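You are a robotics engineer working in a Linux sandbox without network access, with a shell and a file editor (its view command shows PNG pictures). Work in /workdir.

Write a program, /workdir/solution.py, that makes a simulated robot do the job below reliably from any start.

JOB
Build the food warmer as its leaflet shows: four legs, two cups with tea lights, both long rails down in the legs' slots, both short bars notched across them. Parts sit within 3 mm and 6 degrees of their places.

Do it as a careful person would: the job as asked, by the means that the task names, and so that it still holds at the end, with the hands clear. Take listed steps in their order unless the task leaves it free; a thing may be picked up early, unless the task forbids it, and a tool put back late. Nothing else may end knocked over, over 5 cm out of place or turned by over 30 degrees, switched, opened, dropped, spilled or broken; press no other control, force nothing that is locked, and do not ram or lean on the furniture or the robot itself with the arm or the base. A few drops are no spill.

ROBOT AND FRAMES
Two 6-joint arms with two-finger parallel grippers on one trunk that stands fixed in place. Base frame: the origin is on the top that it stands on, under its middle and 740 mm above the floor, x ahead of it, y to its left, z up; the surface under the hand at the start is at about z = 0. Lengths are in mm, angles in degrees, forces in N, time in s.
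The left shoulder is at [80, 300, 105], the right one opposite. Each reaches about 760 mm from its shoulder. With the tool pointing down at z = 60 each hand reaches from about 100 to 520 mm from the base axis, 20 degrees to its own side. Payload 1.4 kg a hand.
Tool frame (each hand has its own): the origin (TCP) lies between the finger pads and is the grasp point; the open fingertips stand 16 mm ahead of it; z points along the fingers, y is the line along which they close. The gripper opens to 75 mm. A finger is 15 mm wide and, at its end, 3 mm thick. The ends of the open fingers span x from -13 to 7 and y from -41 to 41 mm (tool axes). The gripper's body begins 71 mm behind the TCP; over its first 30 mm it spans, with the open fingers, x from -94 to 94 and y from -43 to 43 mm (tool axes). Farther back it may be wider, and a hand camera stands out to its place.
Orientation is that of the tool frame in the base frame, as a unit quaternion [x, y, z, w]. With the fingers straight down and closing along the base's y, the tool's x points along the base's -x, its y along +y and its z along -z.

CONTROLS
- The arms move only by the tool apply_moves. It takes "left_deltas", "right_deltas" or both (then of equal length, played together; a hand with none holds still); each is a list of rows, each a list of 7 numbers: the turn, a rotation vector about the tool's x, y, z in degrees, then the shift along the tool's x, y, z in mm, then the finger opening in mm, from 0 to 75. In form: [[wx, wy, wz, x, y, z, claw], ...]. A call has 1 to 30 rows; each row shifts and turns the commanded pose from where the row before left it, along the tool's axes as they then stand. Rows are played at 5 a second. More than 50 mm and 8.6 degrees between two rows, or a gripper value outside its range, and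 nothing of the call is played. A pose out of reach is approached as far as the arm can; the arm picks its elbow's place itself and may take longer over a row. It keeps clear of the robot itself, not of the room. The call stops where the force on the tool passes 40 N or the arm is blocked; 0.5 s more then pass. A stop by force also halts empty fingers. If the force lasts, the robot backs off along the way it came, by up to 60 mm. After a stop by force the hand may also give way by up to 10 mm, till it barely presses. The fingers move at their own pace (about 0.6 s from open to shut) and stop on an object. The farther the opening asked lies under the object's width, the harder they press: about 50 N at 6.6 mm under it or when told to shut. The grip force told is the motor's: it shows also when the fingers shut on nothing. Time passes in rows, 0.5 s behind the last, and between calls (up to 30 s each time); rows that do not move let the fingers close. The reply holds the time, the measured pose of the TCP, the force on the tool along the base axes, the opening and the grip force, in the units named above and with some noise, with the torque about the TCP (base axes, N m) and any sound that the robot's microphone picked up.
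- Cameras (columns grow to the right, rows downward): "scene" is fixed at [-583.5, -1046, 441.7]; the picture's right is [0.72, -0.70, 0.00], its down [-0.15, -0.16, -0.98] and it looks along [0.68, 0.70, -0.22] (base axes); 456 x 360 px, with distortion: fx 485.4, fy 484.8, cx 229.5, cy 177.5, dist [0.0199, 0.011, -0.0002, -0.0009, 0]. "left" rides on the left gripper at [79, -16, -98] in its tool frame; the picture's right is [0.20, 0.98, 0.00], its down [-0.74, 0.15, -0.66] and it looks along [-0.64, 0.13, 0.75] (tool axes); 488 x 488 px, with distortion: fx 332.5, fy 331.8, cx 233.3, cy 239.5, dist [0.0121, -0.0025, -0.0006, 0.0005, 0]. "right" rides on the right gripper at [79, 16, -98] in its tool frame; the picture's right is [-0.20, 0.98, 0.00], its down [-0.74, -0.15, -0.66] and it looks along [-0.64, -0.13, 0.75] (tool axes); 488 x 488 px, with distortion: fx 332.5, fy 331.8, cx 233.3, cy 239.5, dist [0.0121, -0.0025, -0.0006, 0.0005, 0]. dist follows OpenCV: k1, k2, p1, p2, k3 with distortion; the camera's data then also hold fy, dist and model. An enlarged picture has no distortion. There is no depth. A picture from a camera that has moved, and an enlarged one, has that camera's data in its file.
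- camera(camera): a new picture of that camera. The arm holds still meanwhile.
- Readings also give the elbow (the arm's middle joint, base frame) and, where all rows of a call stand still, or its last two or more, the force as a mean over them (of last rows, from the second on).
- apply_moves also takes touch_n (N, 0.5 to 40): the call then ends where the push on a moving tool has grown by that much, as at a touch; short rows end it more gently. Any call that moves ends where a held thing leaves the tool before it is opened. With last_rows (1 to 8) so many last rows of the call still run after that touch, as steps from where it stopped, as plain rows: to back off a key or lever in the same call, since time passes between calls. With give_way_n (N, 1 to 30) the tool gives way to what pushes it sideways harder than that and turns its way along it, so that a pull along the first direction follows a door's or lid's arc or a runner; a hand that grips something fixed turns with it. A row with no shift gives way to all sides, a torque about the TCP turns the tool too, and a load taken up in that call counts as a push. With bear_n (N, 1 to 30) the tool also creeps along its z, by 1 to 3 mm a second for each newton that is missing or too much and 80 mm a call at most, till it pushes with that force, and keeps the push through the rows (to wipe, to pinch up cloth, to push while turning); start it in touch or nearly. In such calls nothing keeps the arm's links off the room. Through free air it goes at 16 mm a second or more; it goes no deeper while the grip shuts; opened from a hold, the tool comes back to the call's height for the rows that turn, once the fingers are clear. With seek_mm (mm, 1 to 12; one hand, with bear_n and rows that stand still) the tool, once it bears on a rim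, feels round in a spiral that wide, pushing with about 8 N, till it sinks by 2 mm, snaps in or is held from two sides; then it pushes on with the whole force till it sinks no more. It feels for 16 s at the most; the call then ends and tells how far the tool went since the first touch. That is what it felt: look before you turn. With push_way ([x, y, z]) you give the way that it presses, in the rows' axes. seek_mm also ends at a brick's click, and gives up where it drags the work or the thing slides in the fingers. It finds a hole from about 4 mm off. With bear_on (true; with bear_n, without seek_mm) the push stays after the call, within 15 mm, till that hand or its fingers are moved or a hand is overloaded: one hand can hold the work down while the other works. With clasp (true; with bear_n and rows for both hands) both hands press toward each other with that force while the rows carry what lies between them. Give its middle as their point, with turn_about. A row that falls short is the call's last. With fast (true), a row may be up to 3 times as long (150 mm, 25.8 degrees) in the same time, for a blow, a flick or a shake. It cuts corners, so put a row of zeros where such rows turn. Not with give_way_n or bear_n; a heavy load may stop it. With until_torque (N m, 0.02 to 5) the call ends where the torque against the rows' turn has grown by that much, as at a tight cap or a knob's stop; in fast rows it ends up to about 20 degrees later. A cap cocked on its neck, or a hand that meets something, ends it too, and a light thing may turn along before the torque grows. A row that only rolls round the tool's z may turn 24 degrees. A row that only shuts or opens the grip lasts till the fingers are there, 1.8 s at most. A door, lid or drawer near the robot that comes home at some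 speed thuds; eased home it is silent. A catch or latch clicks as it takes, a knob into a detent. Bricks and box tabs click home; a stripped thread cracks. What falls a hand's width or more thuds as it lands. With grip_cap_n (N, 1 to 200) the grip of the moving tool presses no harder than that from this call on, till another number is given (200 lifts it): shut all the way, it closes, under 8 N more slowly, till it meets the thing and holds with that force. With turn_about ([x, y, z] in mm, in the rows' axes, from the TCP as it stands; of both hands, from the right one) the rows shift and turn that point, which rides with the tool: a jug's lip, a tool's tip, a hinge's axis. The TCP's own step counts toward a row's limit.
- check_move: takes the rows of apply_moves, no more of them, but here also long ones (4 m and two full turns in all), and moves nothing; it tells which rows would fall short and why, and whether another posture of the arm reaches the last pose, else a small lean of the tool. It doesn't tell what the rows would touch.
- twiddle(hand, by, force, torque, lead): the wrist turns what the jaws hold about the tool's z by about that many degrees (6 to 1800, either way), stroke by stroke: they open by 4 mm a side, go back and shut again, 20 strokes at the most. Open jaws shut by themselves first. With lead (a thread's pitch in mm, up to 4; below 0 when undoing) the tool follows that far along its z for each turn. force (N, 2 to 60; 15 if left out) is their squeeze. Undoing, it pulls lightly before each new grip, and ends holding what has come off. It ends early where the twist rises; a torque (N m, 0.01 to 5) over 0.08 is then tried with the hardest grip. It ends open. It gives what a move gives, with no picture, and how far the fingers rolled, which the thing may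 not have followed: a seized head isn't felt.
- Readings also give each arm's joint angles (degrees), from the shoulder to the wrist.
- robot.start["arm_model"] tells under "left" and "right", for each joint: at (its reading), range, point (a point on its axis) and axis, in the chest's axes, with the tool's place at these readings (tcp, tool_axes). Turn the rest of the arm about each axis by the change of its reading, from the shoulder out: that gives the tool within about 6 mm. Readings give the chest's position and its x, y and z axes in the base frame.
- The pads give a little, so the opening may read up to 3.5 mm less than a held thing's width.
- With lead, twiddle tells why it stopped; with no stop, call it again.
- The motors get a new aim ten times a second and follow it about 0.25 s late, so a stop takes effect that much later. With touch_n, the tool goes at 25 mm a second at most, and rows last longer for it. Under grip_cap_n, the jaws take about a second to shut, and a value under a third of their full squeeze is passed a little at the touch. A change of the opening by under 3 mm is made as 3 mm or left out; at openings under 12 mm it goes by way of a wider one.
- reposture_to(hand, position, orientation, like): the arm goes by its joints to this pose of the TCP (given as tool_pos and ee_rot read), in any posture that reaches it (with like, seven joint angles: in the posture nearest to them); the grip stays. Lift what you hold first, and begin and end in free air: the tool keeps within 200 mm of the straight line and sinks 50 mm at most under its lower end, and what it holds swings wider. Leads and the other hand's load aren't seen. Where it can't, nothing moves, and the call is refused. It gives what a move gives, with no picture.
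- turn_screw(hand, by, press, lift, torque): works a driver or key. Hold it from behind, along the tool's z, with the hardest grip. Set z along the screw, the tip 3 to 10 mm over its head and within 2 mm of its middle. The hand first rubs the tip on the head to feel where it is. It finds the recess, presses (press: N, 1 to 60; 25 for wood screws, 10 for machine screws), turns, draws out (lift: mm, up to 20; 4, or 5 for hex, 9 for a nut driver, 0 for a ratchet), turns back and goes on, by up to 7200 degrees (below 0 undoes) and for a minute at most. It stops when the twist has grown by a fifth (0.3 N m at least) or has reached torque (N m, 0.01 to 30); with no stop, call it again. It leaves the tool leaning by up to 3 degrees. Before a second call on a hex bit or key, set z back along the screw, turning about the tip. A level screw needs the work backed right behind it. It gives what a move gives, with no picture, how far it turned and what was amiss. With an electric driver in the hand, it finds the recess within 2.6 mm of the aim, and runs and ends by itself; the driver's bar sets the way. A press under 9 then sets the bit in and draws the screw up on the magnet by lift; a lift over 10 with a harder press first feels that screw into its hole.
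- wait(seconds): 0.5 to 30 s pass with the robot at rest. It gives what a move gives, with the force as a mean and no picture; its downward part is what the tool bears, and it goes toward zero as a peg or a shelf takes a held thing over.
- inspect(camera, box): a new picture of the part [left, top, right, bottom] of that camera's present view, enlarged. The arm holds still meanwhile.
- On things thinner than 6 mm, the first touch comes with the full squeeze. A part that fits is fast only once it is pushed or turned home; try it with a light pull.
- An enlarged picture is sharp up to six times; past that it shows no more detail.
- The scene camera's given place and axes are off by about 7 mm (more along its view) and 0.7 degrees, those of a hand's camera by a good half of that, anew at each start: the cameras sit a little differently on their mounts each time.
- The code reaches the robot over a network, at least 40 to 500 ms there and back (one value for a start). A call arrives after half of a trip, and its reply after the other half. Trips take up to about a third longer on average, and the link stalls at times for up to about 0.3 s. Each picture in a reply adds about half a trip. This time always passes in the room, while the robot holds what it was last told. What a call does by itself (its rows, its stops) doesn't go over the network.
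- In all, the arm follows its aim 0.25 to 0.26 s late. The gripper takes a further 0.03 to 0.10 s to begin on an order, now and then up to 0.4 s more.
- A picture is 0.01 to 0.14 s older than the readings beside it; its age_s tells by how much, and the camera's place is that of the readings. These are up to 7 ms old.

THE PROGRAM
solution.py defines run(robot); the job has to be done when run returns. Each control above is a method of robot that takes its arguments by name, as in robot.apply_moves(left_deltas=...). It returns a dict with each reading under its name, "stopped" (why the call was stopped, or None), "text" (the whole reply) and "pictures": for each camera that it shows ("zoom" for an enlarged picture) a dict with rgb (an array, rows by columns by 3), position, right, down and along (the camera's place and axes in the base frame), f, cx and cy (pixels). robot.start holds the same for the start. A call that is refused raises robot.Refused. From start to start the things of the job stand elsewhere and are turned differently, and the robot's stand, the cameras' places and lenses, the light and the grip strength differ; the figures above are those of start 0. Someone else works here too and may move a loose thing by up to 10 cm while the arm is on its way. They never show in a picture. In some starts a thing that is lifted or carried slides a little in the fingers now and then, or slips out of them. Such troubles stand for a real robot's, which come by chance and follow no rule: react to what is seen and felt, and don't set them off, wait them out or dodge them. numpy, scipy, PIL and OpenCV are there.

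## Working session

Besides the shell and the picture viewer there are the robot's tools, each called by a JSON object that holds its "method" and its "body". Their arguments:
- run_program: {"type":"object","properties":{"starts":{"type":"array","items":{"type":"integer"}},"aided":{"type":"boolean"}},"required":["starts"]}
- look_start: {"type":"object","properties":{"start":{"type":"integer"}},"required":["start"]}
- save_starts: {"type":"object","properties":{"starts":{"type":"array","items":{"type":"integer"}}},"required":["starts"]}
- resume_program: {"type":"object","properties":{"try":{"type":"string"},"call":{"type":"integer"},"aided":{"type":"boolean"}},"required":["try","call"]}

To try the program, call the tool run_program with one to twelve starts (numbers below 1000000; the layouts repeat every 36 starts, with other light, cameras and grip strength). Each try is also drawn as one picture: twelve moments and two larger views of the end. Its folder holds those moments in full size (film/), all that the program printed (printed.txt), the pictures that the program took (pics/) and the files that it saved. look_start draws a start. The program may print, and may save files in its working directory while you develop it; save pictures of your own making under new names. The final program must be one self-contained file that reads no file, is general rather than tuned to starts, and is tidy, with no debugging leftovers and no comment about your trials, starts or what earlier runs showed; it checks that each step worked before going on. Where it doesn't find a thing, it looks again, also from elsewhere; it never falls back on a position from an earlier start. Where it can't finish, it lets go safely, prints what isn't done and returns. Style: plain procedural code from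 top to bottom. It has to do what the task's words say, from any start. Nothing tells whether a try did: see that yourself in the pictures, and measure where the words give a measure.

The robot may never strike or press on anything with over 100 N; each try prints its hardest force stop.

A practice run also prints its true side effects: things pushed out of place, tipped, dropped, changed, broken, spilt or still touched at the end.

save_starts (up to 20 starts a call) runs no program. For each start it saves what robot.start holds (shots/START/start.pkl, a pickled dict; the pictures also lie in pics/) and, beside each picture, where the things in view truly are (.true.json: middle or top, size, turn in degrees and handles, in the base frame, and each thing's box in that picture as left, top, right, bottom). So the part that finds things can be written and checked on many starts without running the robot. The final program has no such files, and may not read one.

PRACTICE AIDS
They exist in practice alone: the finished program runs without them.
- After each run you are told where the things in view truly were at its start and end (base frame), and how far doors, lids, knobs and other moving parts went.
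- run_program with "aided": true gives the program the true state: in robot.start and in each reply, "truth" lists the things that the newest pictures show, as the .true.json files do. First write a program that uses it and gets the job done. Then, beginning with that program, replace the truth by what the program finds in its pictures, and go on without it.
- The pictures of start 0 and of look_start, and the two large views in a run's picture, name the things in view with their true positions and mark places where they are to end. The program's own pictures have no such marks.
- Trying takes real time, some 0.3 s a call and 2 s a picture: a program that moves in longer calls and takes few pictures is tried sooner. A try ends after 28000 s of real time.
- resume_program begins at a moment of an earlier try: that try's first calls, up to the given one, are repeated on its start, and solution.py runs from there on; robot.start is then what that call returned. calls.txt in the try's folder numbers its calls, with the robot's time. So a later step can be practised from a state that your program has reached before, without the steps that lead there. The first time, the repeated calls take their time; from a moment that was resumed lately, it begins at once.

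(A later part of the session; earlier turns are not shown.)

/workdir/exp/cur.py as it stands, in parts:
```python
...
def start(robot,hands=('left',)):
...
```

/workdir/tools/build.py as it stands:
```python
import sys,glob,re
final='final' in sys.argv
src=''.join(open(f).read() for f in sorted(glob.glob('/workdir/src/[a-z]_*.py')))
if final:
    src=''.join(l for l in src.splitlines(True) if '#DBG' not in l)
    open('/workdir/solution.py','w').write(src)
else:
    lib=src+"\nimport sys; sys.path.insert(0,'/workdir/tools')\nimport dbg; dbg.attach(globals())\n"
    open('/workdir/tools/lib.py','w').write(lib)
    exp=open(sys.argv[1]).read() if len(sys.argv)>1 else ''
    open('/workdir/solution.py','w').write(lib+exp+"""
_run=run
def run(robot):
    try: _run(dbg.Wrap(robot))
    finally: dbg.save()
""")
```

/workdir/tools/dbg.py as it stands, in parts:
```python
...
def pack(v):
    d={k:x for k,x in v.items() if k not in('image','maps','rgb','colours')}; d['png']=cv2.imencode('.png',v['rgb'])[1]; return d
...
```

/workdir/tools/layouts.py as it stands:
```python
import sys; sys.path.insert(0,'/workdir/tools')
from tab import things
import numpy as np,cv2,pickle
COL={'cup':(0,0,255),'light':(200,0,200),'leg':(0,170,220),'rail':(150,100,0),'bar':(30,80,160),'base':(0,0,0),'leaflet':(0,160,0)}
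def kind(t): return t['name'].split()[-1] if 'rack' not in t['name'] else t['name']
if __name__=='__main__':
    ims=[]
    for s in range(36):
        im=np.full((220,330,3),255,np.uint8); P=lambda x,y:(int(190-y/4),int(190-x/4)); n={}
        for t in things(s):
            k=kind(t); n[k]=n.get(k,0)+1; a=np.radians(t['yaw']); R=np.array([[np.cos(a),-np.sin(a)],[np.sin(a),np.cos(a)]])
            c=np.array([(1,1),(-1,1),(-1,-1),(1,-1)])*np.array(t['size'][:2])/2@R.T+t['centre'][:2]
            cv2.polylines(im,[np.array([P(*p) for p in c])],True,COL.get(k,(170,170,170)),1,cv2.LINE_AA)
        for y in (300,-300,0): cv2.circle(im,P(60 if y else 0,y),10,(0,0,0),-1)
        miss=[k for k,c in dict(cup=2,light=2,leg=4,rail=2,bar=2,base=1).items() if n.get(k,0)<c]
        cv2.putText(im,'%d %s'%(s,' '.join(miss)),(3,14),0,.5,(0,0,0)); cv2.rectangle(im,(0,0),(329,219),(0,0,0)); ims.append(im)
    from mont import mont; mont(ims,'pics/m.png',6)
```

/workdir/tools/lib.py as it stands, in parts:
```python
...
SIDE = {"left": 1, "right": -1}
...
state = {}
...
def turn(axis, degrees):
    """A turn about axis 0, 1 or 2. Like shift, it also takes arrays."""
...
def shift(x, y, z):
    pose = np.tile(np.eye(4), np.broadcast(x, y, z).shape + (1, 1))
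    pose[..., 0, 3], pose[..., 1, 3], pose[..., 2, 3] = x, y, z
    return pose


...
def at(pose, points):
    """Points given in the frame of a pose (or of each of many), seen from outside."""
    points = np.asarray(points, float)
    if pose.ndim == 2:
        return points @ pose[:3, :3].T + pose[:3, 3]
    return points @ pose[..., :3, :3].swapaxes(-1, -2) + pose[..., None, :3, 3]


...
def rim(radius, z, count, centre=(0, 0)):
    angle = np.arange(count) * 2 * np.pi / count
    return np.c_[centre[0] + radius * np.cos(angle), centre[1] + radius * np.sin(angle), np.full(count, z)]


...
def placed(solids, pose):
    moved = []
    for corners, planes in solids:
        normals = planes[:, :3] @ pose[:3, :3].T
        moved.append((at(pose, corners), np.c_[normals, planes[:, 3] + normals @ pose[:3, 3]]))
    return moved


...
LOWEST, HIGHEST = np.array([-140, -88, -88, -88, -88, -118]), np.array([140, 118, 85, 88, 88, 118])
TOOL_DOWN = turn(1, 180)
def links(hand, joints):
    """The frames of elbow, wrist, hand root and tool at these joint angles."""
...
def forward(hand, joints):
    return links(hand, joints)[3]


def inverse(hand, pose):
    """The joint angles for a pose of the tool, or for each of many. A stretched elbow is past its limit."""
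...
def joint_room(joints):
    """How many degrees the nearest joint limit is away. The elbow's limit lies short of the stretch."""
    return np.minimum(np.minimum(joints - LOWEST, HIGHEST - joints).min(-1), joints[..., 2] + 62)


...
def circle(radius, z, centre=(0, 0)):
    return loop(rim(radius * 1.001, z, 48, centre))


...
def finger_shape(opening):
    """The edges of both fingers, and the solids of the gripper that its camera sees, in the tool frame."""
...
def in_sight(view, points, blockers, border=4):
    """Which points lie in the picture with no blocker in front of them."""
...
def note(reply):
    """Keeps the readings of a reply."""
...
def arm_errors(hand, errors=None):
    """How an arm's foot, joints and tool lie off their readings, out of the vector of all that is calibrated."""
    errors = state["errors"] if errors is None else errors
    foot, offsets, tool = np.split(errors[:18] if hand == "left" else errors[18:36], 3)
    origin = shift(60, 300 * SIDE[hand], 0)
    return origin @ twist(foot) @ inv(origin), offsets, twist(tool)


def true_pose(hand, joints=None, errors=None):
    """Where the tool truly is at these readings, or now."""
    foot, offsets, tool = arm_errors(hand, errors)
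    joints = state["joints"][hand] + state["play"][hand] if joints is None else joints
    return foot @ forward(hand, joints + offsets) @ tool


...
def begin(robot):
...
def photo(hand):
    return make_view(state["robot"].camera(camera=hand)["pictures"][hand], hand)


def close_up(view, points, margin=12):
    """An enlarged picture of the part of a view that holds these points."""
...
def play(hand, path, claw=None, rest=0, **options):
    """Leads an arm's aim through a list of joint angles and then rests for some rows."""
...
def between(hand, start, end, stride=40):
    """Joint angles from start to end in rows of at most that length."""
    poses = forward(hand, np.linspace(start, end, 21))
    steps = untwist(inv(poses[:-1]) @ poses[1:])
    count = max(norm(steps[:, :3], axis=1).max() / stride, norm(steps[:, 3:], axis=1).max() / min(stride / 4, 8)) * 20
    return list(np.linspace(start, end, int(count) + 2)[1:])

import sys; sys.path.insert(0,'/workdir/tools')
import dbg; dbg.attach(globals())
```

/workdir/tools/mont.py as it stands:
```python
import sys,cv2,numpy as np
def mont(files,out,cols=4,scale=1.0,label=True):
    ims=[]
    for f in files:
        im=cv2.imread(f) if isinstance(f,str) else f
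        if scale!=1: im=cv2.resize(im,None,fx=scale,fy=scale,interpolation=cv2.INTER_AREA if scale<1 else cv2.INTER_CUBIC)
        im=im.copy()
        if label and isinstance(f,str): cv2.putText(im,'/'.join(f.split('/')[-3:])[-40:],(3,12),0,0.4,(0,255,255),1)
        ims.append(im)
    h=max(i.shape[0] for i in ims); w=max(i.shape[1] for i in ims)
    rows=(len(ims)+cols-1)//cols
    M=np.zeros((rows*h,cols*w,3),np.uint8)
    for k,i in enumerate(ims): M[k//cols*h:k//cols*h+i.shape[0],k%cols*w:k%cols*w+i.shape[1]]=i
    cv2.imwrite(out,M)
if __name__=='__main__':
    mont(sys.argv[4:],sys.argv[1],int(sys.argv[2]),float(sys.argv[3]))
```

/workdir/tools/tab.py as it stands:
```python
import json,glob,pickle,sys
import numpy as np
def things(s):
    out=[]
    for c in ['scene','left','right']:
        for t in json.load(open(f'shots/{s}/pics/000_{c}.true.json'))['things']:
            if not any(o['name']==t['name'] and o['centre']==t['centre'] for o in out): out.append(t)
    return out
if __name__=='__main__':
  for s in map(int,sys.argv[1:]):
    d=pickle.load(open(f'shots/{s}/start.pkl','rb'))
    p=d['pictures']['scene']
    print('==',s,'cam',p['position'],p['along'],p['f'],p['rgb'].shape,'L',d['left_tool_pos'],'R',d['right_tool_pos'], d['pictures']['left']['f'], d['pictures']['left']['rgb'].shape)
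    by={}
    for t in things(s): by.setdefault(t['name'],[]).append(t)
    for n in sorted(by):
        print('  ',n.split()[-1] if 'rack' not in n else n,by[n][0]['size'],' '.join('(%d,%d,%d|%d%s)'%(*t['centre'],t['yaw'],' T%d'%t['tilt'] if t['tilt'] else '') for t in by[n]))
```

View /workdir/pics/m.png

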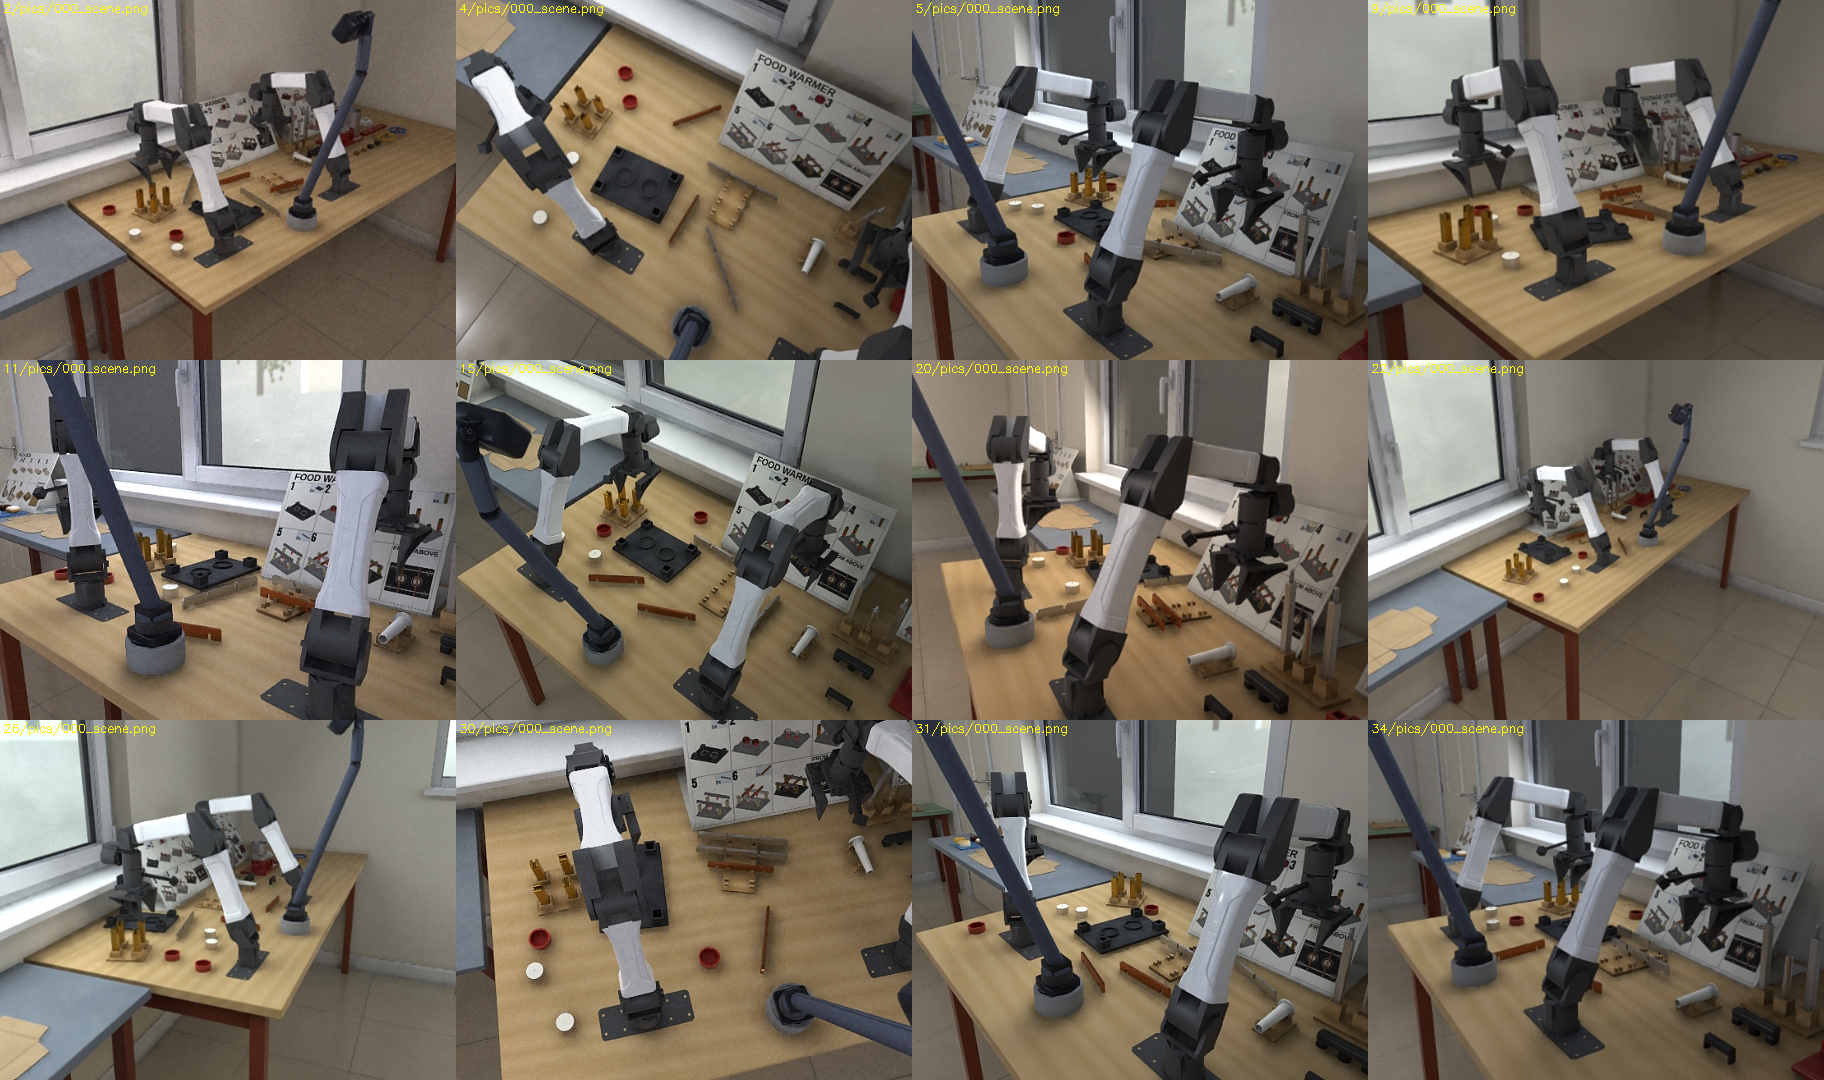

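```bash
cd /workdir && cat > src/e_room.py <<'E'


# ---------------------------------------------------------------- keeping clear

SIZE = dict(cup=(0, 0, 20, 23.5), light=(0, 0, 22, 19), leg=(9, 9, 88, 0), rail=(112, 3, 24, 0), bar=(80, 3, 24, 0))


def block(pose, half_x, half_y, height, radius=0):
    """An obstacle that stands on a pose: a box, grown sideways by a radius."""
    return inv(pose @ shift(0, 0, height / 2)), np.array([half_x, half_y, height / 2]), radius


def distance(points, obstacle):
    frame, half, radius = obstacle
    x, y, z = np.moveaxis(np.maximum(np.abs(at(frame, points)) - half, 0), -1, 0)
    return np.hypot(np.maximum(np.hypot(x, y) - radius, 0), z)


def hand_balls(hand, opening):
    """Balls (x, y, z, radius) that fill the fingers, the gripper and its camera, in the tool frame."""
    balls = [(x, y, -71, 10) for x in np.linspace(-86, 0, 6) for y in np.linspace(-34, 34, 5)]
    balls += [(-44, 0, z, 32) for z in (-100, -130, -160)] + [(x, -8 * SIDE[hand], -118, 12) for x in (10, 30, 50)]
    balls.append((86, -16 * SIDE[hand], -112, 26))
    for z, back, radius in ((14.5, -13, 1.5), (9, -18, 2), (3, -23, 2.7), (-4, -29, 3.5), (-12, -35, 4.7), (-22, -46, 6.5),
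                            (-34, -60, 9), (-50, -94, 11.5)):
        for x in np.linspace(back + radius, 7.5 - radius, 6):
            balls += [(x, s * (opening / 2 + radius), z, radius) for s in (1, -1)]
    return np.array(balls)


def part_balls(kind, pose):
    half_x, half_y, height, radius = SIZE[kind]
    flat = rim(radius - 8, 0, 8)[:, :2] if radius else [(x, 0) for x in np.linspace(half_y - half_x, half_x - half_y, half_x // 4)]
    size = 8 if radius else half_y
    points = [(x, y, z) for x, y in flat for z in np.linspace(size, height - size, height // 10)]
    return np.c_[at(pose, points), np.full(len(points), size)]


def arm_balls(hand, joints):
    """Balls along an arm's links, from the middle of the upper arm to the wrist, for each row of joint angles."""
    elbow, wrist, root, _ = links(hand, joints)
    points = np.concatenate([at(elbow, [(0, 0, -150), (0, 0, -100), (0, 0, -50), (0, 0, 0)]),
                             at(elbow, [(x, 0, 60) for x in (50, 100, 150, 200, 245)]),
                             at(root, [(-40, 0, 30), (0, 0, 0), (0, 0, 55)])], -2)
    return points, np.full(points.shape[-2], 42)


def clearance(hand, joints, balls, obstacles):
    """For each row of joint readings: how far arm and balls stay from the obstacles, and how low each ball gets."""
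    foot, offsets, _ = arm_errors(hand)
    arm, sizes = arm_balls(hand, joints + offsets)
    points = np.concatenate([at(true_pose(hand, joints), balls[:, :3]), at(foot, arm)], 1)
    sizes = np.r_[balls[:, 3], sizes]
    gaps = np.full(len(joints), 100.0)
    middle = points[:, :len(balls)].mean(1)
    reach = (norm(points[0, :len(balls)] - middle[0], axis=1) + balls[:, 3]).max()
    for obstacle in obstacles:
        gaps = np.minimum(gaps, (distance(points[:, len(balls):], obstacle) - sizes[len(balls):]).min(1))
        near = distance(middle, obstacle) < reach + 30
        gaps[near] = np.minimum(gaps[near], (distance(points[near], obstacle) - sizes).min(1))
    return gaps, (points[..., 2] - sizes)[:, :len(balls)]
E
python tools/build.py && cat > tools/surv.py <<'E'
import sys; sys.path.insert(0,'/workdir/tools')
from lib import *
import pickle
class R: start=pickle.load(open('/workdir/shots/0/start.pkl','rb'))
begin(R)
def tool_at(p,yaw=0,tilt=0,lean=0): return shift(*p)@turn(2,yaw)@turn(1,-tilt)@turn(0,lean)@TOOL_DOWN
X,Y=np.meshgrid(np.arange(700,-110,-10),np.arange(850,-700,-10),indexing='ij'); P=np.c_[X.ravel(),Y.ravel(),np.full(X.size,15)].astype(float)
def cover(hand,q):
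    tool=forward(hand,q); v=dict(pose=tool@state['mount'][hand],focal=332.,centre=np.array([240,240]),image=np.zeros((488,488,1)))
    ok=in_sight(v,P,placed(finger_shape(75)[1],tool),10); eye=v['pose'][:3,3]; d=P-eye; dist=norm(d,axis=1); u=d/dist[:,None]
    pts,r=arm_balls(hand,q); pts=np.r_[pts,[(60,300*SIDE[hand],z) for z in (30,80,130)]]
    for c in pts:
        t=(c-eye)@u.T; ok&=~((t>0)&(t<dist)&(norm(c-eye-t[:,None]*u,axis=1)<40))
    return ok&(-u[:,2]>np.cos(np.radians(48)))&(dist<680)
def pose(hand,az,r,z,tilt,roll,lean=0):
    s=SIDE[hand]; return shift(60,300*s,0)@turn(2,az*s)@tool_at((r,0,z),0,tilt,lean*s)@turn(2,roll*s)
if __name__=='__main__':
    ims=[]
    for post in [(250,270,40,0),(300,300,50,0),(350,330,60,0),(420,330,70,0),(450,350,80,0),(200,260,35,0),(300,300,45,90),(300,300,45,-90),(400,300,50,90),(400,300,50,-90),(330,260,35,0),(480,300,60,0)]:
        q=inverse('left',pose('left',0,*post)); c=cover('left',q); im=np.dstack([c.reshape(X.shape)*200]*3).astype(np.uint8); im=cv2.resize(im,None,fx=3,fy=3,interpolation=0)
        for y in (300,-300): cv2.circle(im,(int((850-y)*.3),int((700-60)*.3)),12,(0,0,255),-1)
        low=clearance('left',q[None],hand_balls('left',75),[])[1].min()
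        cv2.putText(im,'%s room %.0f low %.0f'%(post,joint_room(q),low),(3,14),0,.5,(0,255,255)); ims.append(im); print(post,q.round())
    from mont import mont; mont(ims,'/workdir/pics/m.png',3)
E
python tools/surv.py
```

```text
(250, 270, 40, 0) [  0. -23.   5.  69.   0.  -0.]
(300, 300, 50, 0) [  0. -20.   1.  59.   0.  -0.]
(350, 330, 60, 0) [  0. -16.  -1.  47.   0.  -0.]
(420, 330, 70, 0) [  0. -10.   3.  27.   0.  -0.]
(450, 350, 80, 0) [ 0. -9.  7. 12.  0. -0.]
(200, 260, 35, 0) [  0. -29.   7.  77.   0.  -0.]
(300, 300, 45, 90) [-14. -23.   8.  61.  10.  80.]
(300, 300, 45, -90) [ 14. -23.   8.  61. -10. -80.]
(400, 300, 50, 90) [-9. -8.  1. 47.  7. 84.]
(400, 300, 50, -90) [  9.  -8.   1.  47.  -7. -84.]
(330, 260, 35, 0) [ 0. -4. -9. 68.  0. -0.]
(480, 300, 60, 0) [  0.   9. -16.  38.   0.  -0.]
```

View /workdir/pics/m.png

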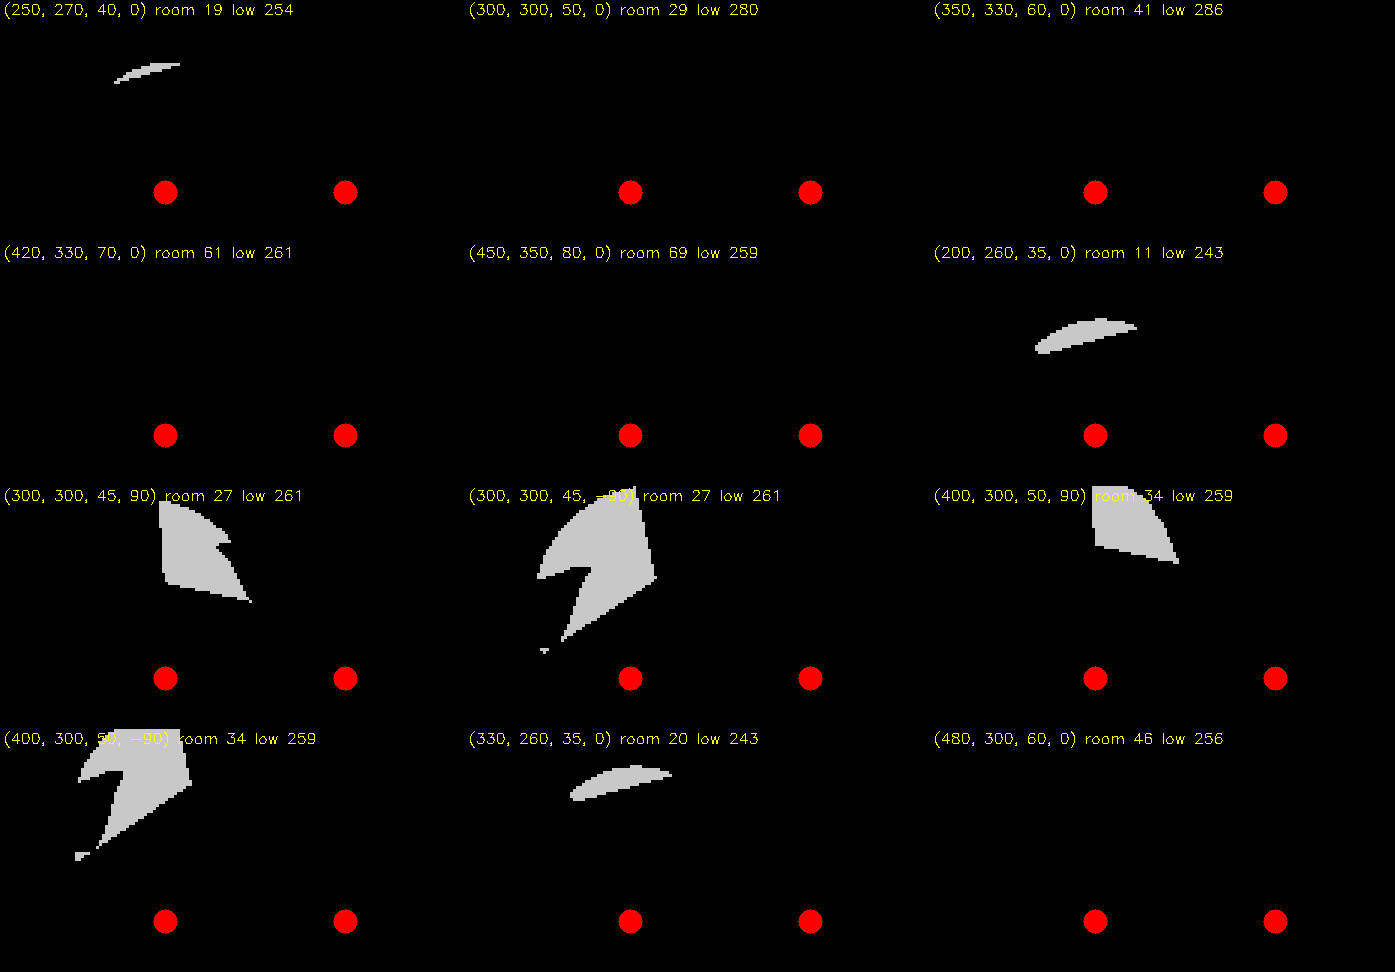

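```bash
cd /workdir && cat > tools/surv2.py <<'E'
from surv import *
import surv
# polar coverage for the left arm
Rr,A=np.meshgrid(np.arange(90,660,20),np.arange(-180,180,3),indexing='ij')
surv.P=np.c_[60+Rr.ravel()*np.cos(np.radians(A.ravel())),300+Rr.ravel()*np.sin(np.radians(A.ravel())),np.full(Rr.size,15)].astype(float)
rng=np.random.default_rng(0); out=[]
balls=hand_balls('left',75)
for i in range(2500):
    q=np.array([0,rng.uniform(-45,30),rng.uniform(-55,20),rng.uniform(55,84),rng.uniform(-50,50),rng.uniform(-114,114)]).round()
    low=clearance('left',q[None],balls,[])[1].min(); T=forward('left',q)
    if low<240 or low>420: continue
    c=cover('left',q).reshape(Rr.shape); w=c.sum(1)*3
    out.append((np.minimum(w,60),q,low,T[:3,3],w))
for name,sl in (('near',slice(0,10)),('mid',slice(8,20)),('far',slice(18,29)),('all',slice(0,29))):
    print(name)
    for sg in (1,-1):
      for o in sorted([o for o in out if o[1][5]*sg>0],key=lambda o:-o[0][sl].sum()-0.1*o[4][sl].sum())[:3]: print(o[1],int(o[2]),o[3].round(),o[4][::2])
E
cd tools && python surv2.py
```

```text
near
[  0. -34.   5.  81.   6. 101.] 277 [269. 360. 315.] [ 0  0 57 54 51 33 66 69 60 45 33 21  6  0  0]
[  0. -27.   9.  81.  20.  87.] 244 [270. 398. 280.] [ 0  0 57 51 36 69 78 75 63 54 39 27 12  0  0]
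[  0. -26.  13.  76.  35. 111.] 257 [288. 429. 297.] [ 0  6 21 51 66 78 87 87 81 48 36 39 42 39 21]
[   0.  -39.   11.   82.  -24. -111.] 279 [238. 195. 318.] [ 54  93 102 108 114 111 108 108  66  48  45  45  36  18   0]
[  0. -41.   5.  82. -27. -87.] 307 [209. 185. 350.] [69 57 60 45 42 93 99 96 87 78 57 39 24  3  0]
[   0.  -25.   -6.   83.  -19. -101.] 317 [288. 205. 356.] [54 63 42 42 78 96 99 99 90 81 75 66 39 30 27]
mid
[  0. -20.  -1.  83.  43. 106.] 303 [286. 444. 355.] [ 0  0  6 24 51 66 75 81 84 87 78 54 39 36 42]
[  0. -25.  13.  76.  49. 106.] 266 [273. 453. 323.] [ 0  0  3 27 48 63 69 78 81 75 63 45 42 48 45]
[  0. -26.  13.  76.  35. 111.] 257 [288. 429. 297.] [ 0  6 21 51 66 78 87 87 81 48 36 39 42 39 21]
[   0.  -40.    8.   77.  -30. -112.] 304 [238. 182. 360.] [15 24 57 78 84 93 96 96 96 96 69 54 42 42 24]
[   0.  -25.   -6.   83.  -19. -101.] 317 [288. 205. 356.] [54 63 42 42 78 96 99 99 90 81 75 66 39 30 27]
[   0.  -29.    5.   78.  -29. -100.] 292 [274. 181. 334.] [45 30 33 60 78 90 93 93 93 84 75 36 33 36 24]
far
[  0.  -7. -13.  75.  29. 104.] 309 [380. 418. 351.] [ 0  0  0  0  9 21 24 48 63 66 63 63 60 57 51]
[  0.  -0.  -7.  66.  47. 102.] 269 [404. 451. 329.] [ 0  0  0  0  0  6 12 24 45 51 63 60 57 57 54]
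[  0. -13.  -2.  76.  47. 101.] 292 [325. 451. 351.] [ 0  0  0  0 12 27 45 63 72 72 72 69 66 48 36]
[   0.  -20.   -5.   65.  -39. -108.] 340 [331. 163. 408.] [ 0 27  3 12 15 18 33 51 57 69 72 72 75 75 63]
[   0.   -1.  -32.   83.  -39. -109.] 367 [373. 163. 426.] [39  6 12 18 21 33 51 60 69 75 75 81 81 78 51]
[   0.   12.  -44.   82.  -34. -100.] 353 [437. 171. 405.] [ 0  0  0 21 12 18 24 24 42 54 63 66 69 69 63]
all
[  0. -25.  13.  76.  49. 106.] 266 [273. 453. 323.] [ 0  0  3 27 48 63 69 78 81 75 63 45 42 48 45]
[  0. -20.  -1.  83.  43. 106.] 303 [286. 444. 355.] [ 0  0  6 24 51 66 75 81 84 87 78 54 39 36 42]
[  0. -26.  13.  76.  35. 111.] 257 [288. 429. 297.] [ 0  6 21 51 66 78 87 87 81 48 36 39 42 39 21]
[   0.  -25.   -6.   83.  -19. -101.] 317 [288. 205. 356.] [54 63 42 42 78 96 99 99 90 81 75 66 39 30 27]
[   0.  -40.    8.   77.  -30. -112.] 304 [238. 182. 360.] [15 24 57 78 84 93 96 96 96 96 69 54 42 42 24]
[   0.  -39.   11.   82.  -24. -111.] 279 [238. 195. 318.] [ 54  93 102 108 114 111 108 108  66  48  45  45  36  18   0]
```

```bash
cd /workdir && cat > tools/surv3.py <<'E'
from surv import *
import os; os.chdir('/workdir')
from tab import things
from layouts import kind
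NEAR=(-36,8,81,-24,-108); FAR=(-12,-18,76,-36,-108)
M=np.array([-1,1,1,1,-1,-1])
plan=[(a,*NEAR) for a in (-45,-10,25,60,100)]+[(a,*FAR) for a in (65,35,5,-25)]
tot=0; ims=[]
for hand in SIDE:
    for q in plan:
        q=np.array(q,float)*(1 if hand=='left' else M); c=cover(hand,q); tot=tot+c
        pole=[block(np.eye(4),0,0,60,50),block(turn(1,-14),0,0,700,30)]
        g,low=clearance(hand,q[None],hand_balls(hand,75),pole); print(hand,q,forward(hand,q)[:3,3].round(),g.round(),low.min().round())
        if hand=='left': ims.append(cv2.resize(np.dstack([c.reshape(X.shape)*200]*3).astype(np.uint8),None,fx=3,fy=3,interpolation=0))
im=cv2.resize(cv2.applyColorMap((tot.reshape(X.shape).clip(0,5)*50).astype(np.uint8),cv2.COLORMAP_JET),None,fx=9,fy=9,interpolation=0)
for s in range(36):
    for t in things(s):
        if kind(t) in SIZE: cv2.circle(im,(int((850-t['centre'][1])*.9),int((700-t['centre'][0])*.9)),2,(255,255,255),-1)
from mont import mont; mont(ims,'pics/m2.png',3); a=cv2.imread('pics/m2.png'); cv2.imwrite('pics/m.png',np.vstack([im,a]))
E
cd tools && python surv3.py
```

```text
left [ -45.  -36.    8.   81.  -24. -108.] [119.  91. 328.] [100.] 289.0
left [ -10.  -36.    8.   81.  -24. -108.] [228. 163. 328.] [100.] 289.0
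left [  25.  -36.    8.   81.  -24. -108.] [277. 284. 328.] [100.] 289.0
left [  60.  -36.    8.   81.  -24. -108.] [246. 411. 328.] [100.] 289.0
left [ 100.  -36.    8.   81.  -24. -108.] [131. 505. 328.] [100.] 289.0
left [  65.  -12.  -18.   76.  -36. -108.] [300. 503. 415.] [100.] 356.0
left [  35.  -12.  -18.   76.  -36. -108.] [369. 356. 415.] [100.] 356.0
left [   5.  -12.  -18.   76.  -36. -108.] [355. 194. 415.] [100.] 356.0
left [ -25.  -12.  -18.   76.  -36. -108.] [263.  60. 415.] [100.] 356.0
right [ 45. -36.   8.  81.  24. 108.] [119. -91. 328.] [100.] 289.0
right [ 10. -36.   8.  81.  24. 108.] [ 228. -163.  328.] [100.] 289.0
right [-25. -36.   8.  81.  24. 108.] [ 277. -284.  328.] [100.] 289.0
right [-60. -36.   8.  81.  24. 108.] [ 246. -411.  328.] [100.] 289.0
right [-100.  -36.    8.   81.   24.  108.] [ 131. -505.  328.] [100.] 289.0
right [-65. -12. -18.  76.  36. 108.] [ 300. -503.  415.] [100.] 356.0
right [-35. -12. -18.  76.  36. 108.] [ 369. -356.  415.] [100.] 356.0
right [ -5. -12. -18.  76.  36. 108.] [ 355. -194.  415.] [100.] 356.0
right [ 25. -12. -18.  76.  36. 108.] [263. -60. 415.] [100.] 356.0
```

View /workdir/pics/m.png

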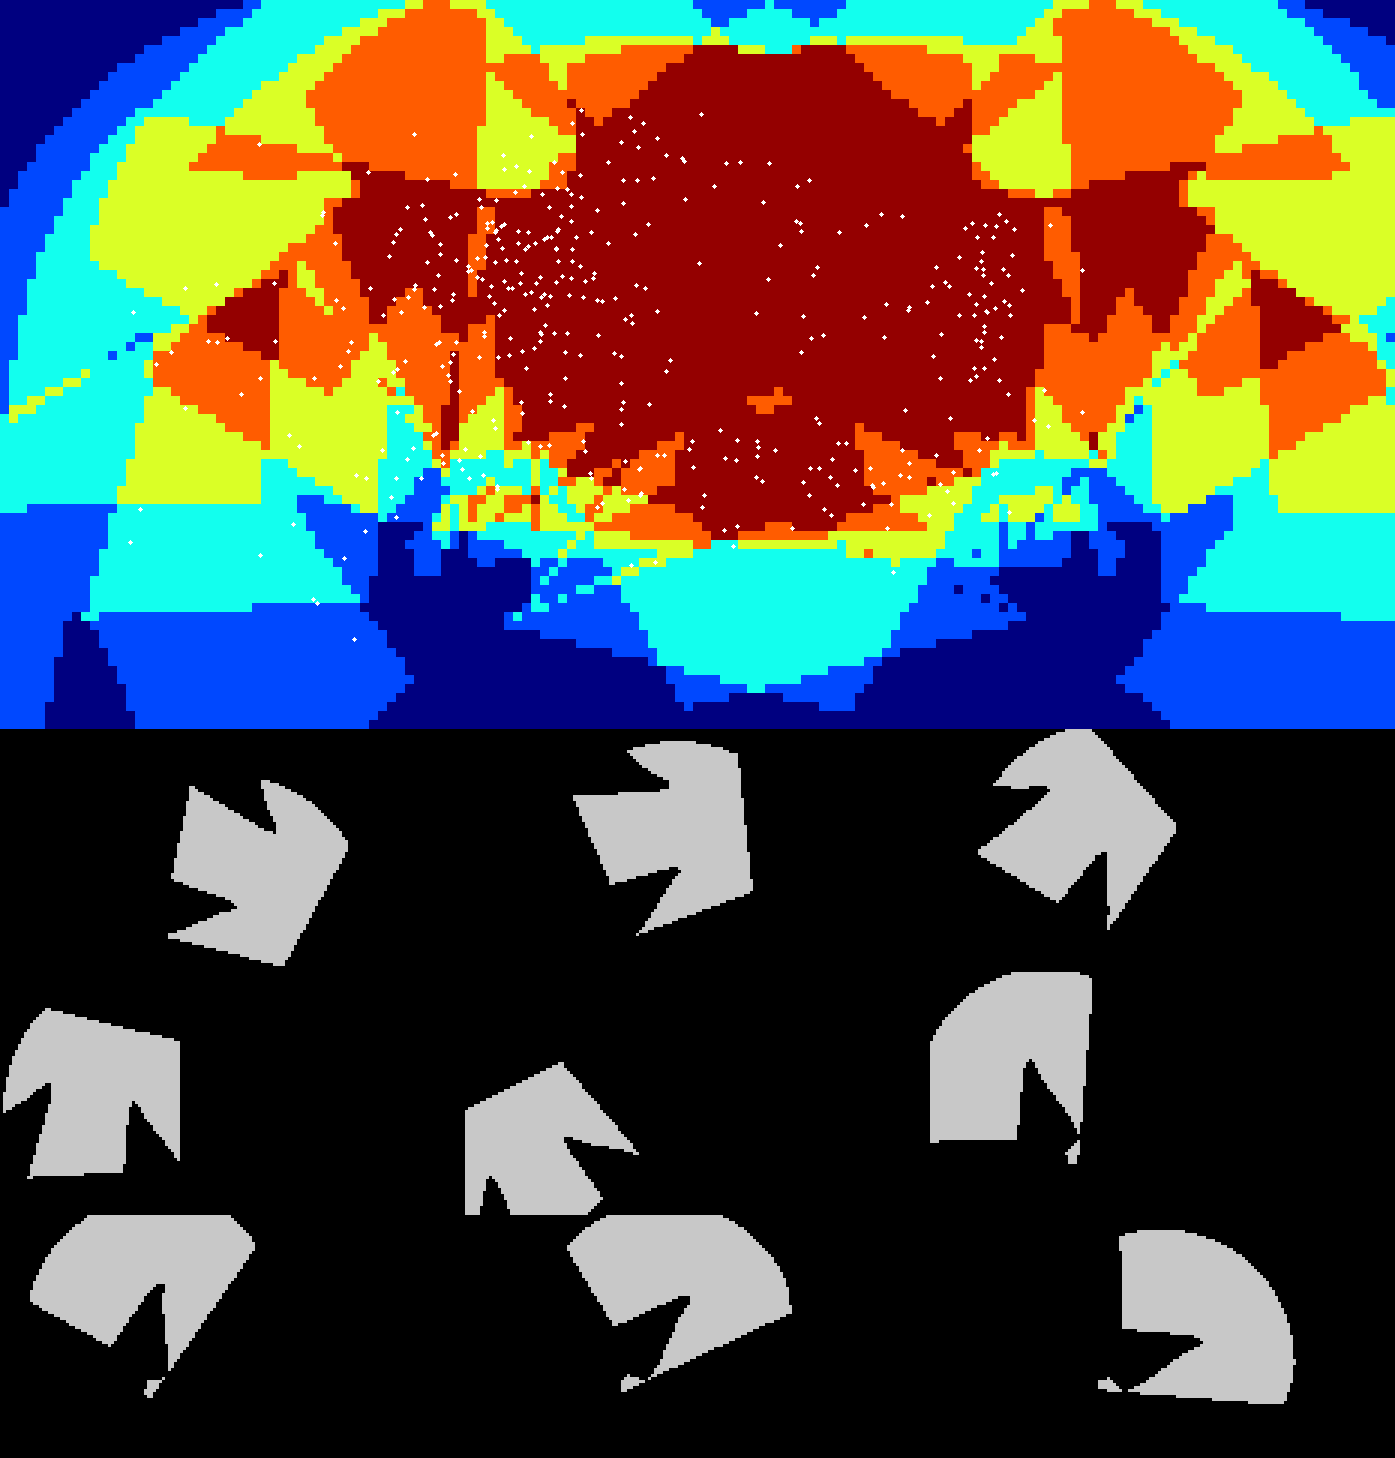

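```bash
cd /workdir && python - <<'E'
import pickle
for s in (4,11,20,22,30,31,32,13):
    d=pickle.load(open(f'shots/{s}/start.pkl','rb')); print(s,d['left_tool_pos'],d['right_tool_pos'],d['right_joint angles'])
E
cat >> src/e_room.py <<'E'


def raised(hand, joints, heights):
    """The joint angles with the tool higher by each of these heights, leaning outward where the wrist needs it."""
    poses = shift(0, 0, np.asarray(heights, float)) @ forward(hand, joints)
    for _ in range(5):
        angles = inverse(hand, poses)
        lean = 1.3 * np.maximum(angles[:, 3] - max(HIGHEST[3] - 3, joints[3]), 0)
        poses[:, :3, :3] = (turn(2, angles[:, 0]) @ turn(1, -lean) @ turn(2, -angles[:, 0]) @ poses)[:, :3, :3]
    return inverse(hand, poses).clip(np.maximum(LOWEST, [-140, -88, -62, -88, -88, -118]), HIGHEST)
E
cat > exp/s1.py <<'E'
import pickle
MIRROR = np.array([-1, 1, 1, 1, -1, -1])
NEAR,FAR=(-36, 8, 81, -24, -108),(-12, -18, 76, -36, -108)
SURVEY=[(a,*FAR) for a in (-25,5,35,65,95)]+[(a,*NEAR) for a in (125,90,55,20,-15,-48)]
def run(robot):
    begin(robot); out=[]; truth=list(robot.start['truth'])
    for h in SIDE:
        m=MIRROR if h=='right' else 1
        play(h,list(raised(h,state['aim'][h],np.arange(20,max(290-true_pose(h)[2,3],21),30))))
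        q=np.array((60,*NEAR),float)*m; play(h,between(h,state['aim'][h],q)); T=forward(h,q)
        try: note(robot.reposture_to(hand=h,position=T[:3,3].tolist(),orientation=Rotation.from_matrix(T[:3,:3]).as_quat().tolist()))
        except robot.Refused as e: print('refused',e)
    for h in SIDE:
        m=MIRROR if h=='right' else 1
        for i,q in enumerate(SURVEY):
            play(h,between(h,state['aim'][h],np.array(q,float)*m),rest=1); v=photo(h); out.append(dbg.pack(v))
            truth+=[t for t in robot.truth if not any(o['name']==t['name'] and norm(np.subtract(o['centre'],t['centre']))<3 for o in truth)]
            if i in(3,7): out.append(dbg.pack(close_up(v,at(v['tool'],[(7,45,16),(7,-45,16),(7,55,-40),(7,-55,-40)]))))
        play(h,between(h,state['aim'][h],np.array((60,*NEAR),float)*m))
    pickle.dump(dict(views=out,truth=truth,mount=state['mount'],start={k:v for k,v in robot.start.items() if k!='pictures'}),open('survey.pkl','wb'))
E
python tools/build.py exp/s1.py
```

```text
4 [188.4, 631.3, 115.1] [307.3, -293.2, 128.6] [0.8, 3.6, 0.0, 100.0, 75.8, 89.1, 1.2]
11 [156.9, 536.5, 124.1] [389.0, -219.7, 122.7] [11.8, 25.2, 0.0, 74.4, 80.9, 89.1, 11.3]
20 [156.6, 536.7, 124.1] [389.1, -219.1, 123.2] [11.9, 25.2, 0.0, 74.3, 81.0, 89.1, 11.2]
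22 [399.9, 291.6, 121.0] [398.6, -293.9, 125.1] [0.5, 24.9, 0.0, 74.1, 81.0, 89.3, 1.1]
30 [400.2, 291.2, 119.3] [388.8, -219.0, 125.4] [11.9, 25.0, 0.0, 74.1, 81.2, 89.1, 11.4]
31 [195.5, 627.9, 108.7] [399.8, -292.5, 122.8] [0.5, 25.5, 0.0, 73.8, 81.0, 88.7, 1.0]
32 [187.0, 627.2, 114.7] [310.6, -293.2, 128.4] [0.7, 3.8, 0.0, 99.7, 75.3, 89.1, 1.2]
13 [399.6, 292.8, 114.4] [399.5, -293.0, 122.1] [0.6, 25.7, 0.0, 73.8, 81.1, 89.1, 1.1]
```

{"method": "run_program", "body": {"starts": [0,22,4], "aided": true}}

```text
start 0: the program crashed; ended at 0 s after 1 calls; force stops 0; side effects: none; picture: runs/016_start0/film.png
truly, at the start (base frame, mm): cast iron warmer base middle [347.0, 20.0, 18.0], turned -80.0 degrees; slotted brass leg middle [424.0, 292.0, 52.0], turned -104.0 degrees; slotted brass leg middle [486.0, 277.0, 52.0], turned -14.0 degrees; slotted brass leg middle [409.0, 230.0, 52.0], turned -14.0 degrees; slotted brass leg middle [471.0, 215.0, 52.0], turned -104.0 degrees; long steel rail middle [233.0, -299.0, 12.0], turned -96.0 degrees; short copper bar middle [139.0, -109.0, 12.0], turned -102.0 degrees; red candle cup middle [305.0, 284.0, 10.0], turned 53.0 degrees; tea light middle [156.0, 156.0, 12.0], turned 61.0 degrees; long steel rail middle [520.0, 27.0, 12.0], turned -79.0 degrees; short copper bar middle [350.0, -273.0, 20.0], turned -91.0 degrees; red candle cup middle [207.0, -82.0, 10.0], turned 89.0 degrees; tea light middle [317.0, 365.0, 12.0], turned 96.0 degrees; bar rack middle [370.0, -273.0, 9.0], turned -91.0 degrees; leg rack middle [447.0, 254.0, 14.0], turned -104.0 degrees; warmer leaflet middle [583.0, -315.0, 133.0], turned -90.0 degrees
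truly, at the end (base frame, mm): cast iron warmer base middle [347.0, 20.0, 18.0], turned -80.0 degrees; slotted brass leg middle [424.0, 292.0, 52.0], turned -104.0 degrees; slotted brass leg middle [486.0, 277.0, 52.0], turned -14.0 degrees; slotted brass leg middle [409.0, 230.0, 52.0], turned -14.0 degrees; slotted brass leg middle [471.0, 215.0, 52.0], turned -104.0 degrees; long steel rail middle [233.0, -299.0, 12.0], turned -96.0 degrees; short copper bar middle [139.0, -109.0, 12.0], turned -102.0 degrees; red candle cup middle [305.0, 284.0, 10.0], turned 53.0 degrees; tea light middle [156.0, 156.0, 12.0], turned 61.0 degrees; long steel rail middle [520.0, 27.0, 12.0], turned -79.0 degrees; short copper bar middle [350.0, -273.0, 20.0], turned -91.0 degrees; red candle cup middle [207.0, -82.0, 10.0], turned 89.0 degrees; tea light middle [317.0, 365.0, 12.0], turned 96.0 degrees; bar rack middle [370.0, -273.0, 9.0], turned -91.0 degrees; leg rack middle [447.0, 254.0, 14.0], turned -104.0 degrees; warmer leaflet middle [583.0, -315.0, 133.0], turned -90.0 degrees
Traceback (most recent call last):
  File "solution.py", line 679, in run
    try: _run(dbg.Wrap(robot))
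         ~~~~^^^^^^^^^^^^^^^^^
  File "solution.py", line 664, in run
    play(h,list(raised(h,state['aim'][h],np.arange(20,max(290-true_pose(h)[2,3],21),30))))
    ~~~~^^^^^^^^^^^^^^^^^^^^^^^^^^^^^^^^^^^^^^^^^^^^^^^^^^^^^^^^^^^^^^^^^^^^^^^^^^^^^^^^^^
  File "solution.py", line 568, in play
    reply = note(state["robot"].apply_moves(**{hand + "_deltas": rows[first:first + 30]}, **options))
                 ~~~~~~~~~~~~~~~~~~~~~~~~~~^^^^^^^^^^^^^^^^^^^^^^^^^^^^^^^^^^^^^^^^^^^^^^^^^^^^^^^^^
  File "/workdir/tools/dbg.py", line 38, in call
    CALLS[0]+=1; r=f(**kw)
                   ~^^^^^^
Refused: row 3 steps farther than a row can; nothing moved

start 22: the program crashed; ended at 0 s after 1 calls; force stops 0; side effects: none; picture: runs/016_start22/film.png
truly, at the start (base frame, mm): cast iron warmer base middle [349.0, 382.0, 18.0], turned 172.0 degrees; slotted brass leg middle [246.0, 644.0, 52.0], turned -76.0 degrees; slotted brass leg middle [308.0, 659.0, 52.0], turned 14.0 degrees; slotted brass leg middle [262.0, 582.0, 52.0], turned 14.0 degrees; slotted brass leg middle [324.0, 597.0, 52.0], turned -76.0 degrees; long steel rail middle [341.0, 147.0, 20.0], turned -110.0 degrees; short copper bar middle [75.0, 122.0, 12.0], turned 138.0 degrees; red candle cup middle [172.0, 313.0, 10.0], turned 23.0 degrees; tea light middle [83.0, 561.0, 12.0], turned -152.0 degrees; long steel rail middle [379.0, 133.0, 20.0], turned -110.0 degrees; short copper bar middle [304.0, 160.0, 20.0], turned -110.0 degrees; red candle cup middle [97.0, 705.0, 10.0], turned -101.0 degrees; tea light middle [110.0, 444.0, 12.0], turned 7.0 degrees; square post middle [385.0, -295.0, 103.0], turned -90.0 degrees; round plunger rod middle [385.0, -245.0,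 72.0], turned -90.0 degrees; square post middle [385.0, -195.0, 104.0], turned -90.0 degrees
truly, at the end (base frame, mm): cast iron warmer base middle [349.0, 382.0, 18.0], turned 172.0 degrees; slotted brass leg middle [246.0, 644.0, 52.0], turned -76.0 degrees; slotted brass leg middle [308.0, 659.0, 52.0], turned 14.0 degrees; slotted brass leg middle [262.0, 582.0, 52.0], turned 14.0 degrees; slotted brass leg middle [324.0, 597.0, 52.0], turned -76.0 degrees; long steel rail middle [341.0, 147.0, 20.0], turned -110.0 degrees; short copper bar middle [75.0, 122.0, 12.0], turned 138.0 degrees; red candle cup middle [172.0, 313.0, 10.0], turned 23.0 degrees; tea light middle [83.0, 561.0, 12.0], turned -152.0 degrees; long steel rail middle [379.0, 133.0, 20.0], turned -110.0 degrees; short copper bar middle [304.0, 160.0, 20.0], turned -110.0 degrees; red candle cup middle [97.0, 705.0, 10.0], turned -101.0 degrees; tea light middle [110.0, 444.0, 12.0], turned 7.0 degrees; square post middle [385.0, -295.0, 104.0], turned -90.0 degrees; round plunger rod middle [385.0, -245.0, 72.0], turned -90.0 degrees; square post middle [385.0, -195.0, 104.0], turned -90.0 degrees
Traceback (most recent call last):
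  File "solution.py", line 679, in run
    try: _run(dbg.Wrap(robot))
         ~~~~^^^^^^^^^^^^^^^^^
  File "solution.py", line 664, in run
    play(h,list(raised(h,state['aim'][h],np.arange(20,max(290-true_pose(h)[2,3],21),30))))
    ~~~~^^^^^^^^^^^^^^^^^^^^^^^^^^^^^^^^^^^^^^^^^^^^^^^^^^^^^^^^^^^^^^^^^^^^^^^^^^^^^^^^^^
  File "solution.py", line 568, in play
    reply = note(state["robot"].apply_moves(**{hand + "_deltas": rows[first:first + 30]}, **options))
                 ~~~~~~~~~~~~~~~~~~~~~~~~~~^^^^^^^^^^^^^^^^^^^^^^^^^^^^^^^^^^^^^^^^^^^^^^^^^^^^^^^^^
  File "/workdir/tools/dbg.py", line 38, in call
    CALLS[0]+=1; r=f(**kw)
                   ~^^^^^^
Refused: row 2 steps farther than a row can; nothing moved

start 4: the program crashed; ended at 0 s after 1 calls; force stops 0; side effects: none; picture: runs/016_start4/film.png
truly, at the start (base frame, mm): cast iron warmer base middle [250.0, 327.0, 18.0], turned -85.0 degrees; slotted brass leg middle [320.0, 608.0, 52.0], turned -89.0 degrees; slotted brass leg middle [384.0, 609.0, 52.0], turned 1.0 degrees; slotted brass leg middle [321.0, 544.0, 52.0], turned 1.0 degrees; slotted brass leg middle [385.0, 545.0, 52.0], turned -89.0 degrees; long steel rail middle [169.0, 9.0, 12.0], turned -130.0 degrees; short copper bar middle [228.0, 159.0, 12.0], turned 0.0 degrees; red candle cup middle [461.0, 492.0, 10.0], turned -175.0 degrees; tea light middle [29.0, 497.0, 12.0], turned 132.0 degrees; long steel rail middle [407.0, 73.0, 20.0], turned -89.0 degrees; short copper bar middle [527.0, 291.0, 12.0], turned 143.0 degrees; red candle cup middle [540.0, 562.0, 10.0], turned -34.0 degrees; tea light middle [216.0, 528.0, 12.0], turned -47.0 degrees; plunger handle middle [342.0, -305.0, 16.0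], turned -90.0 degrees; nozzle clip middle [237.0, -320.0, 14.0], turned -90.0 degrees; square post middle [434.0, -345.0, 104.0], turned -90.0 degrees
truly, at the end (base frame, mm): cast iron warmer base middle [250.0, 327.0, 18.0], turned -85.0 degrees; slotted brass leg middle [320.0, 608.0, 52.0], turned -89.0 degrees; slotted brass leg middle [384.0, 609.0, 52.0], turned 1.0 degrees; slotted brass leg middle [321.0, 544.0, 52.0], turned 1.0 degrees; slotted brass leg middle [385.0, 545.0, 52.0], turned -89.0 degrees; long steel rail middle [169.0, 9.0, 12.0], turned -130.0 degrees; short copper bar middle [228.0, 159.0, 12.0], turned 0.0 degrees; red candle cup middle [461.0, 492.0, 10.0], turned -175.0 degrees; tea light middle [29.0, 497.0, 12.0], turned 132.0 degrees; long steel rail middle [407.0, 73.0, 20.0], turned -89.0 degrees; short copper bar middle [527.0, 291.0, 12.0], turned 143.0 degrees; red candle cup middle [540.0, 562.0, 10.0], turned -34.0 degrees; tea light middle [216.0, 528.0, 12.0], turned -47.0 degrees; plunger handle middle [342.0, -305.0, 16.0], turned -90.0 degrees; nozzle clip middle [237.0, -320.0, 14.0], turned -90.0 degrees; square post middle [434.0, -345.0, 104.0], turned -90.0 degrees
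Traceback (most recent call last):
  File "solution.py", line 679, in run
    try: _run(dbg.Wrap(robot))
         ~~~~^^^^^^^^^^^^^^^^^
  File "solution.py", line 664, in run
    play(h,list(raised(h,state['aim'][h],np.arange(20,max(290-true_pose(h)[2,3],21),30))))
    ~~~~^^^^^^^^^^^^^^^^^^^^^^^^^^^^^^^^^^^^^^^^^^^^^^^^^^^^^^^^^^^^^^^^^^^^^^^^^^^^^^^^^^
  File "solution.py", line 568, in play
    reply = note(state["robot"].apply_moves(**{hand + "_deltas": rows[first:first + 30]}, **options))
                 ~~~~~~~~~~~~~~~~~~~~~~~~~~^^^^^^^^^^^^^^^^^^^^^^^^^^^^^^^^^^^^^^^^^^^^^^^^^^^^^^^^^
  File "/workdir/tools/dbg.py", line 38, in call
    CALLS[0]+=1; r=f(**kw)
                   ~^^^^^^
Refused: row 3 steps farther than a row can; nothing moved
```

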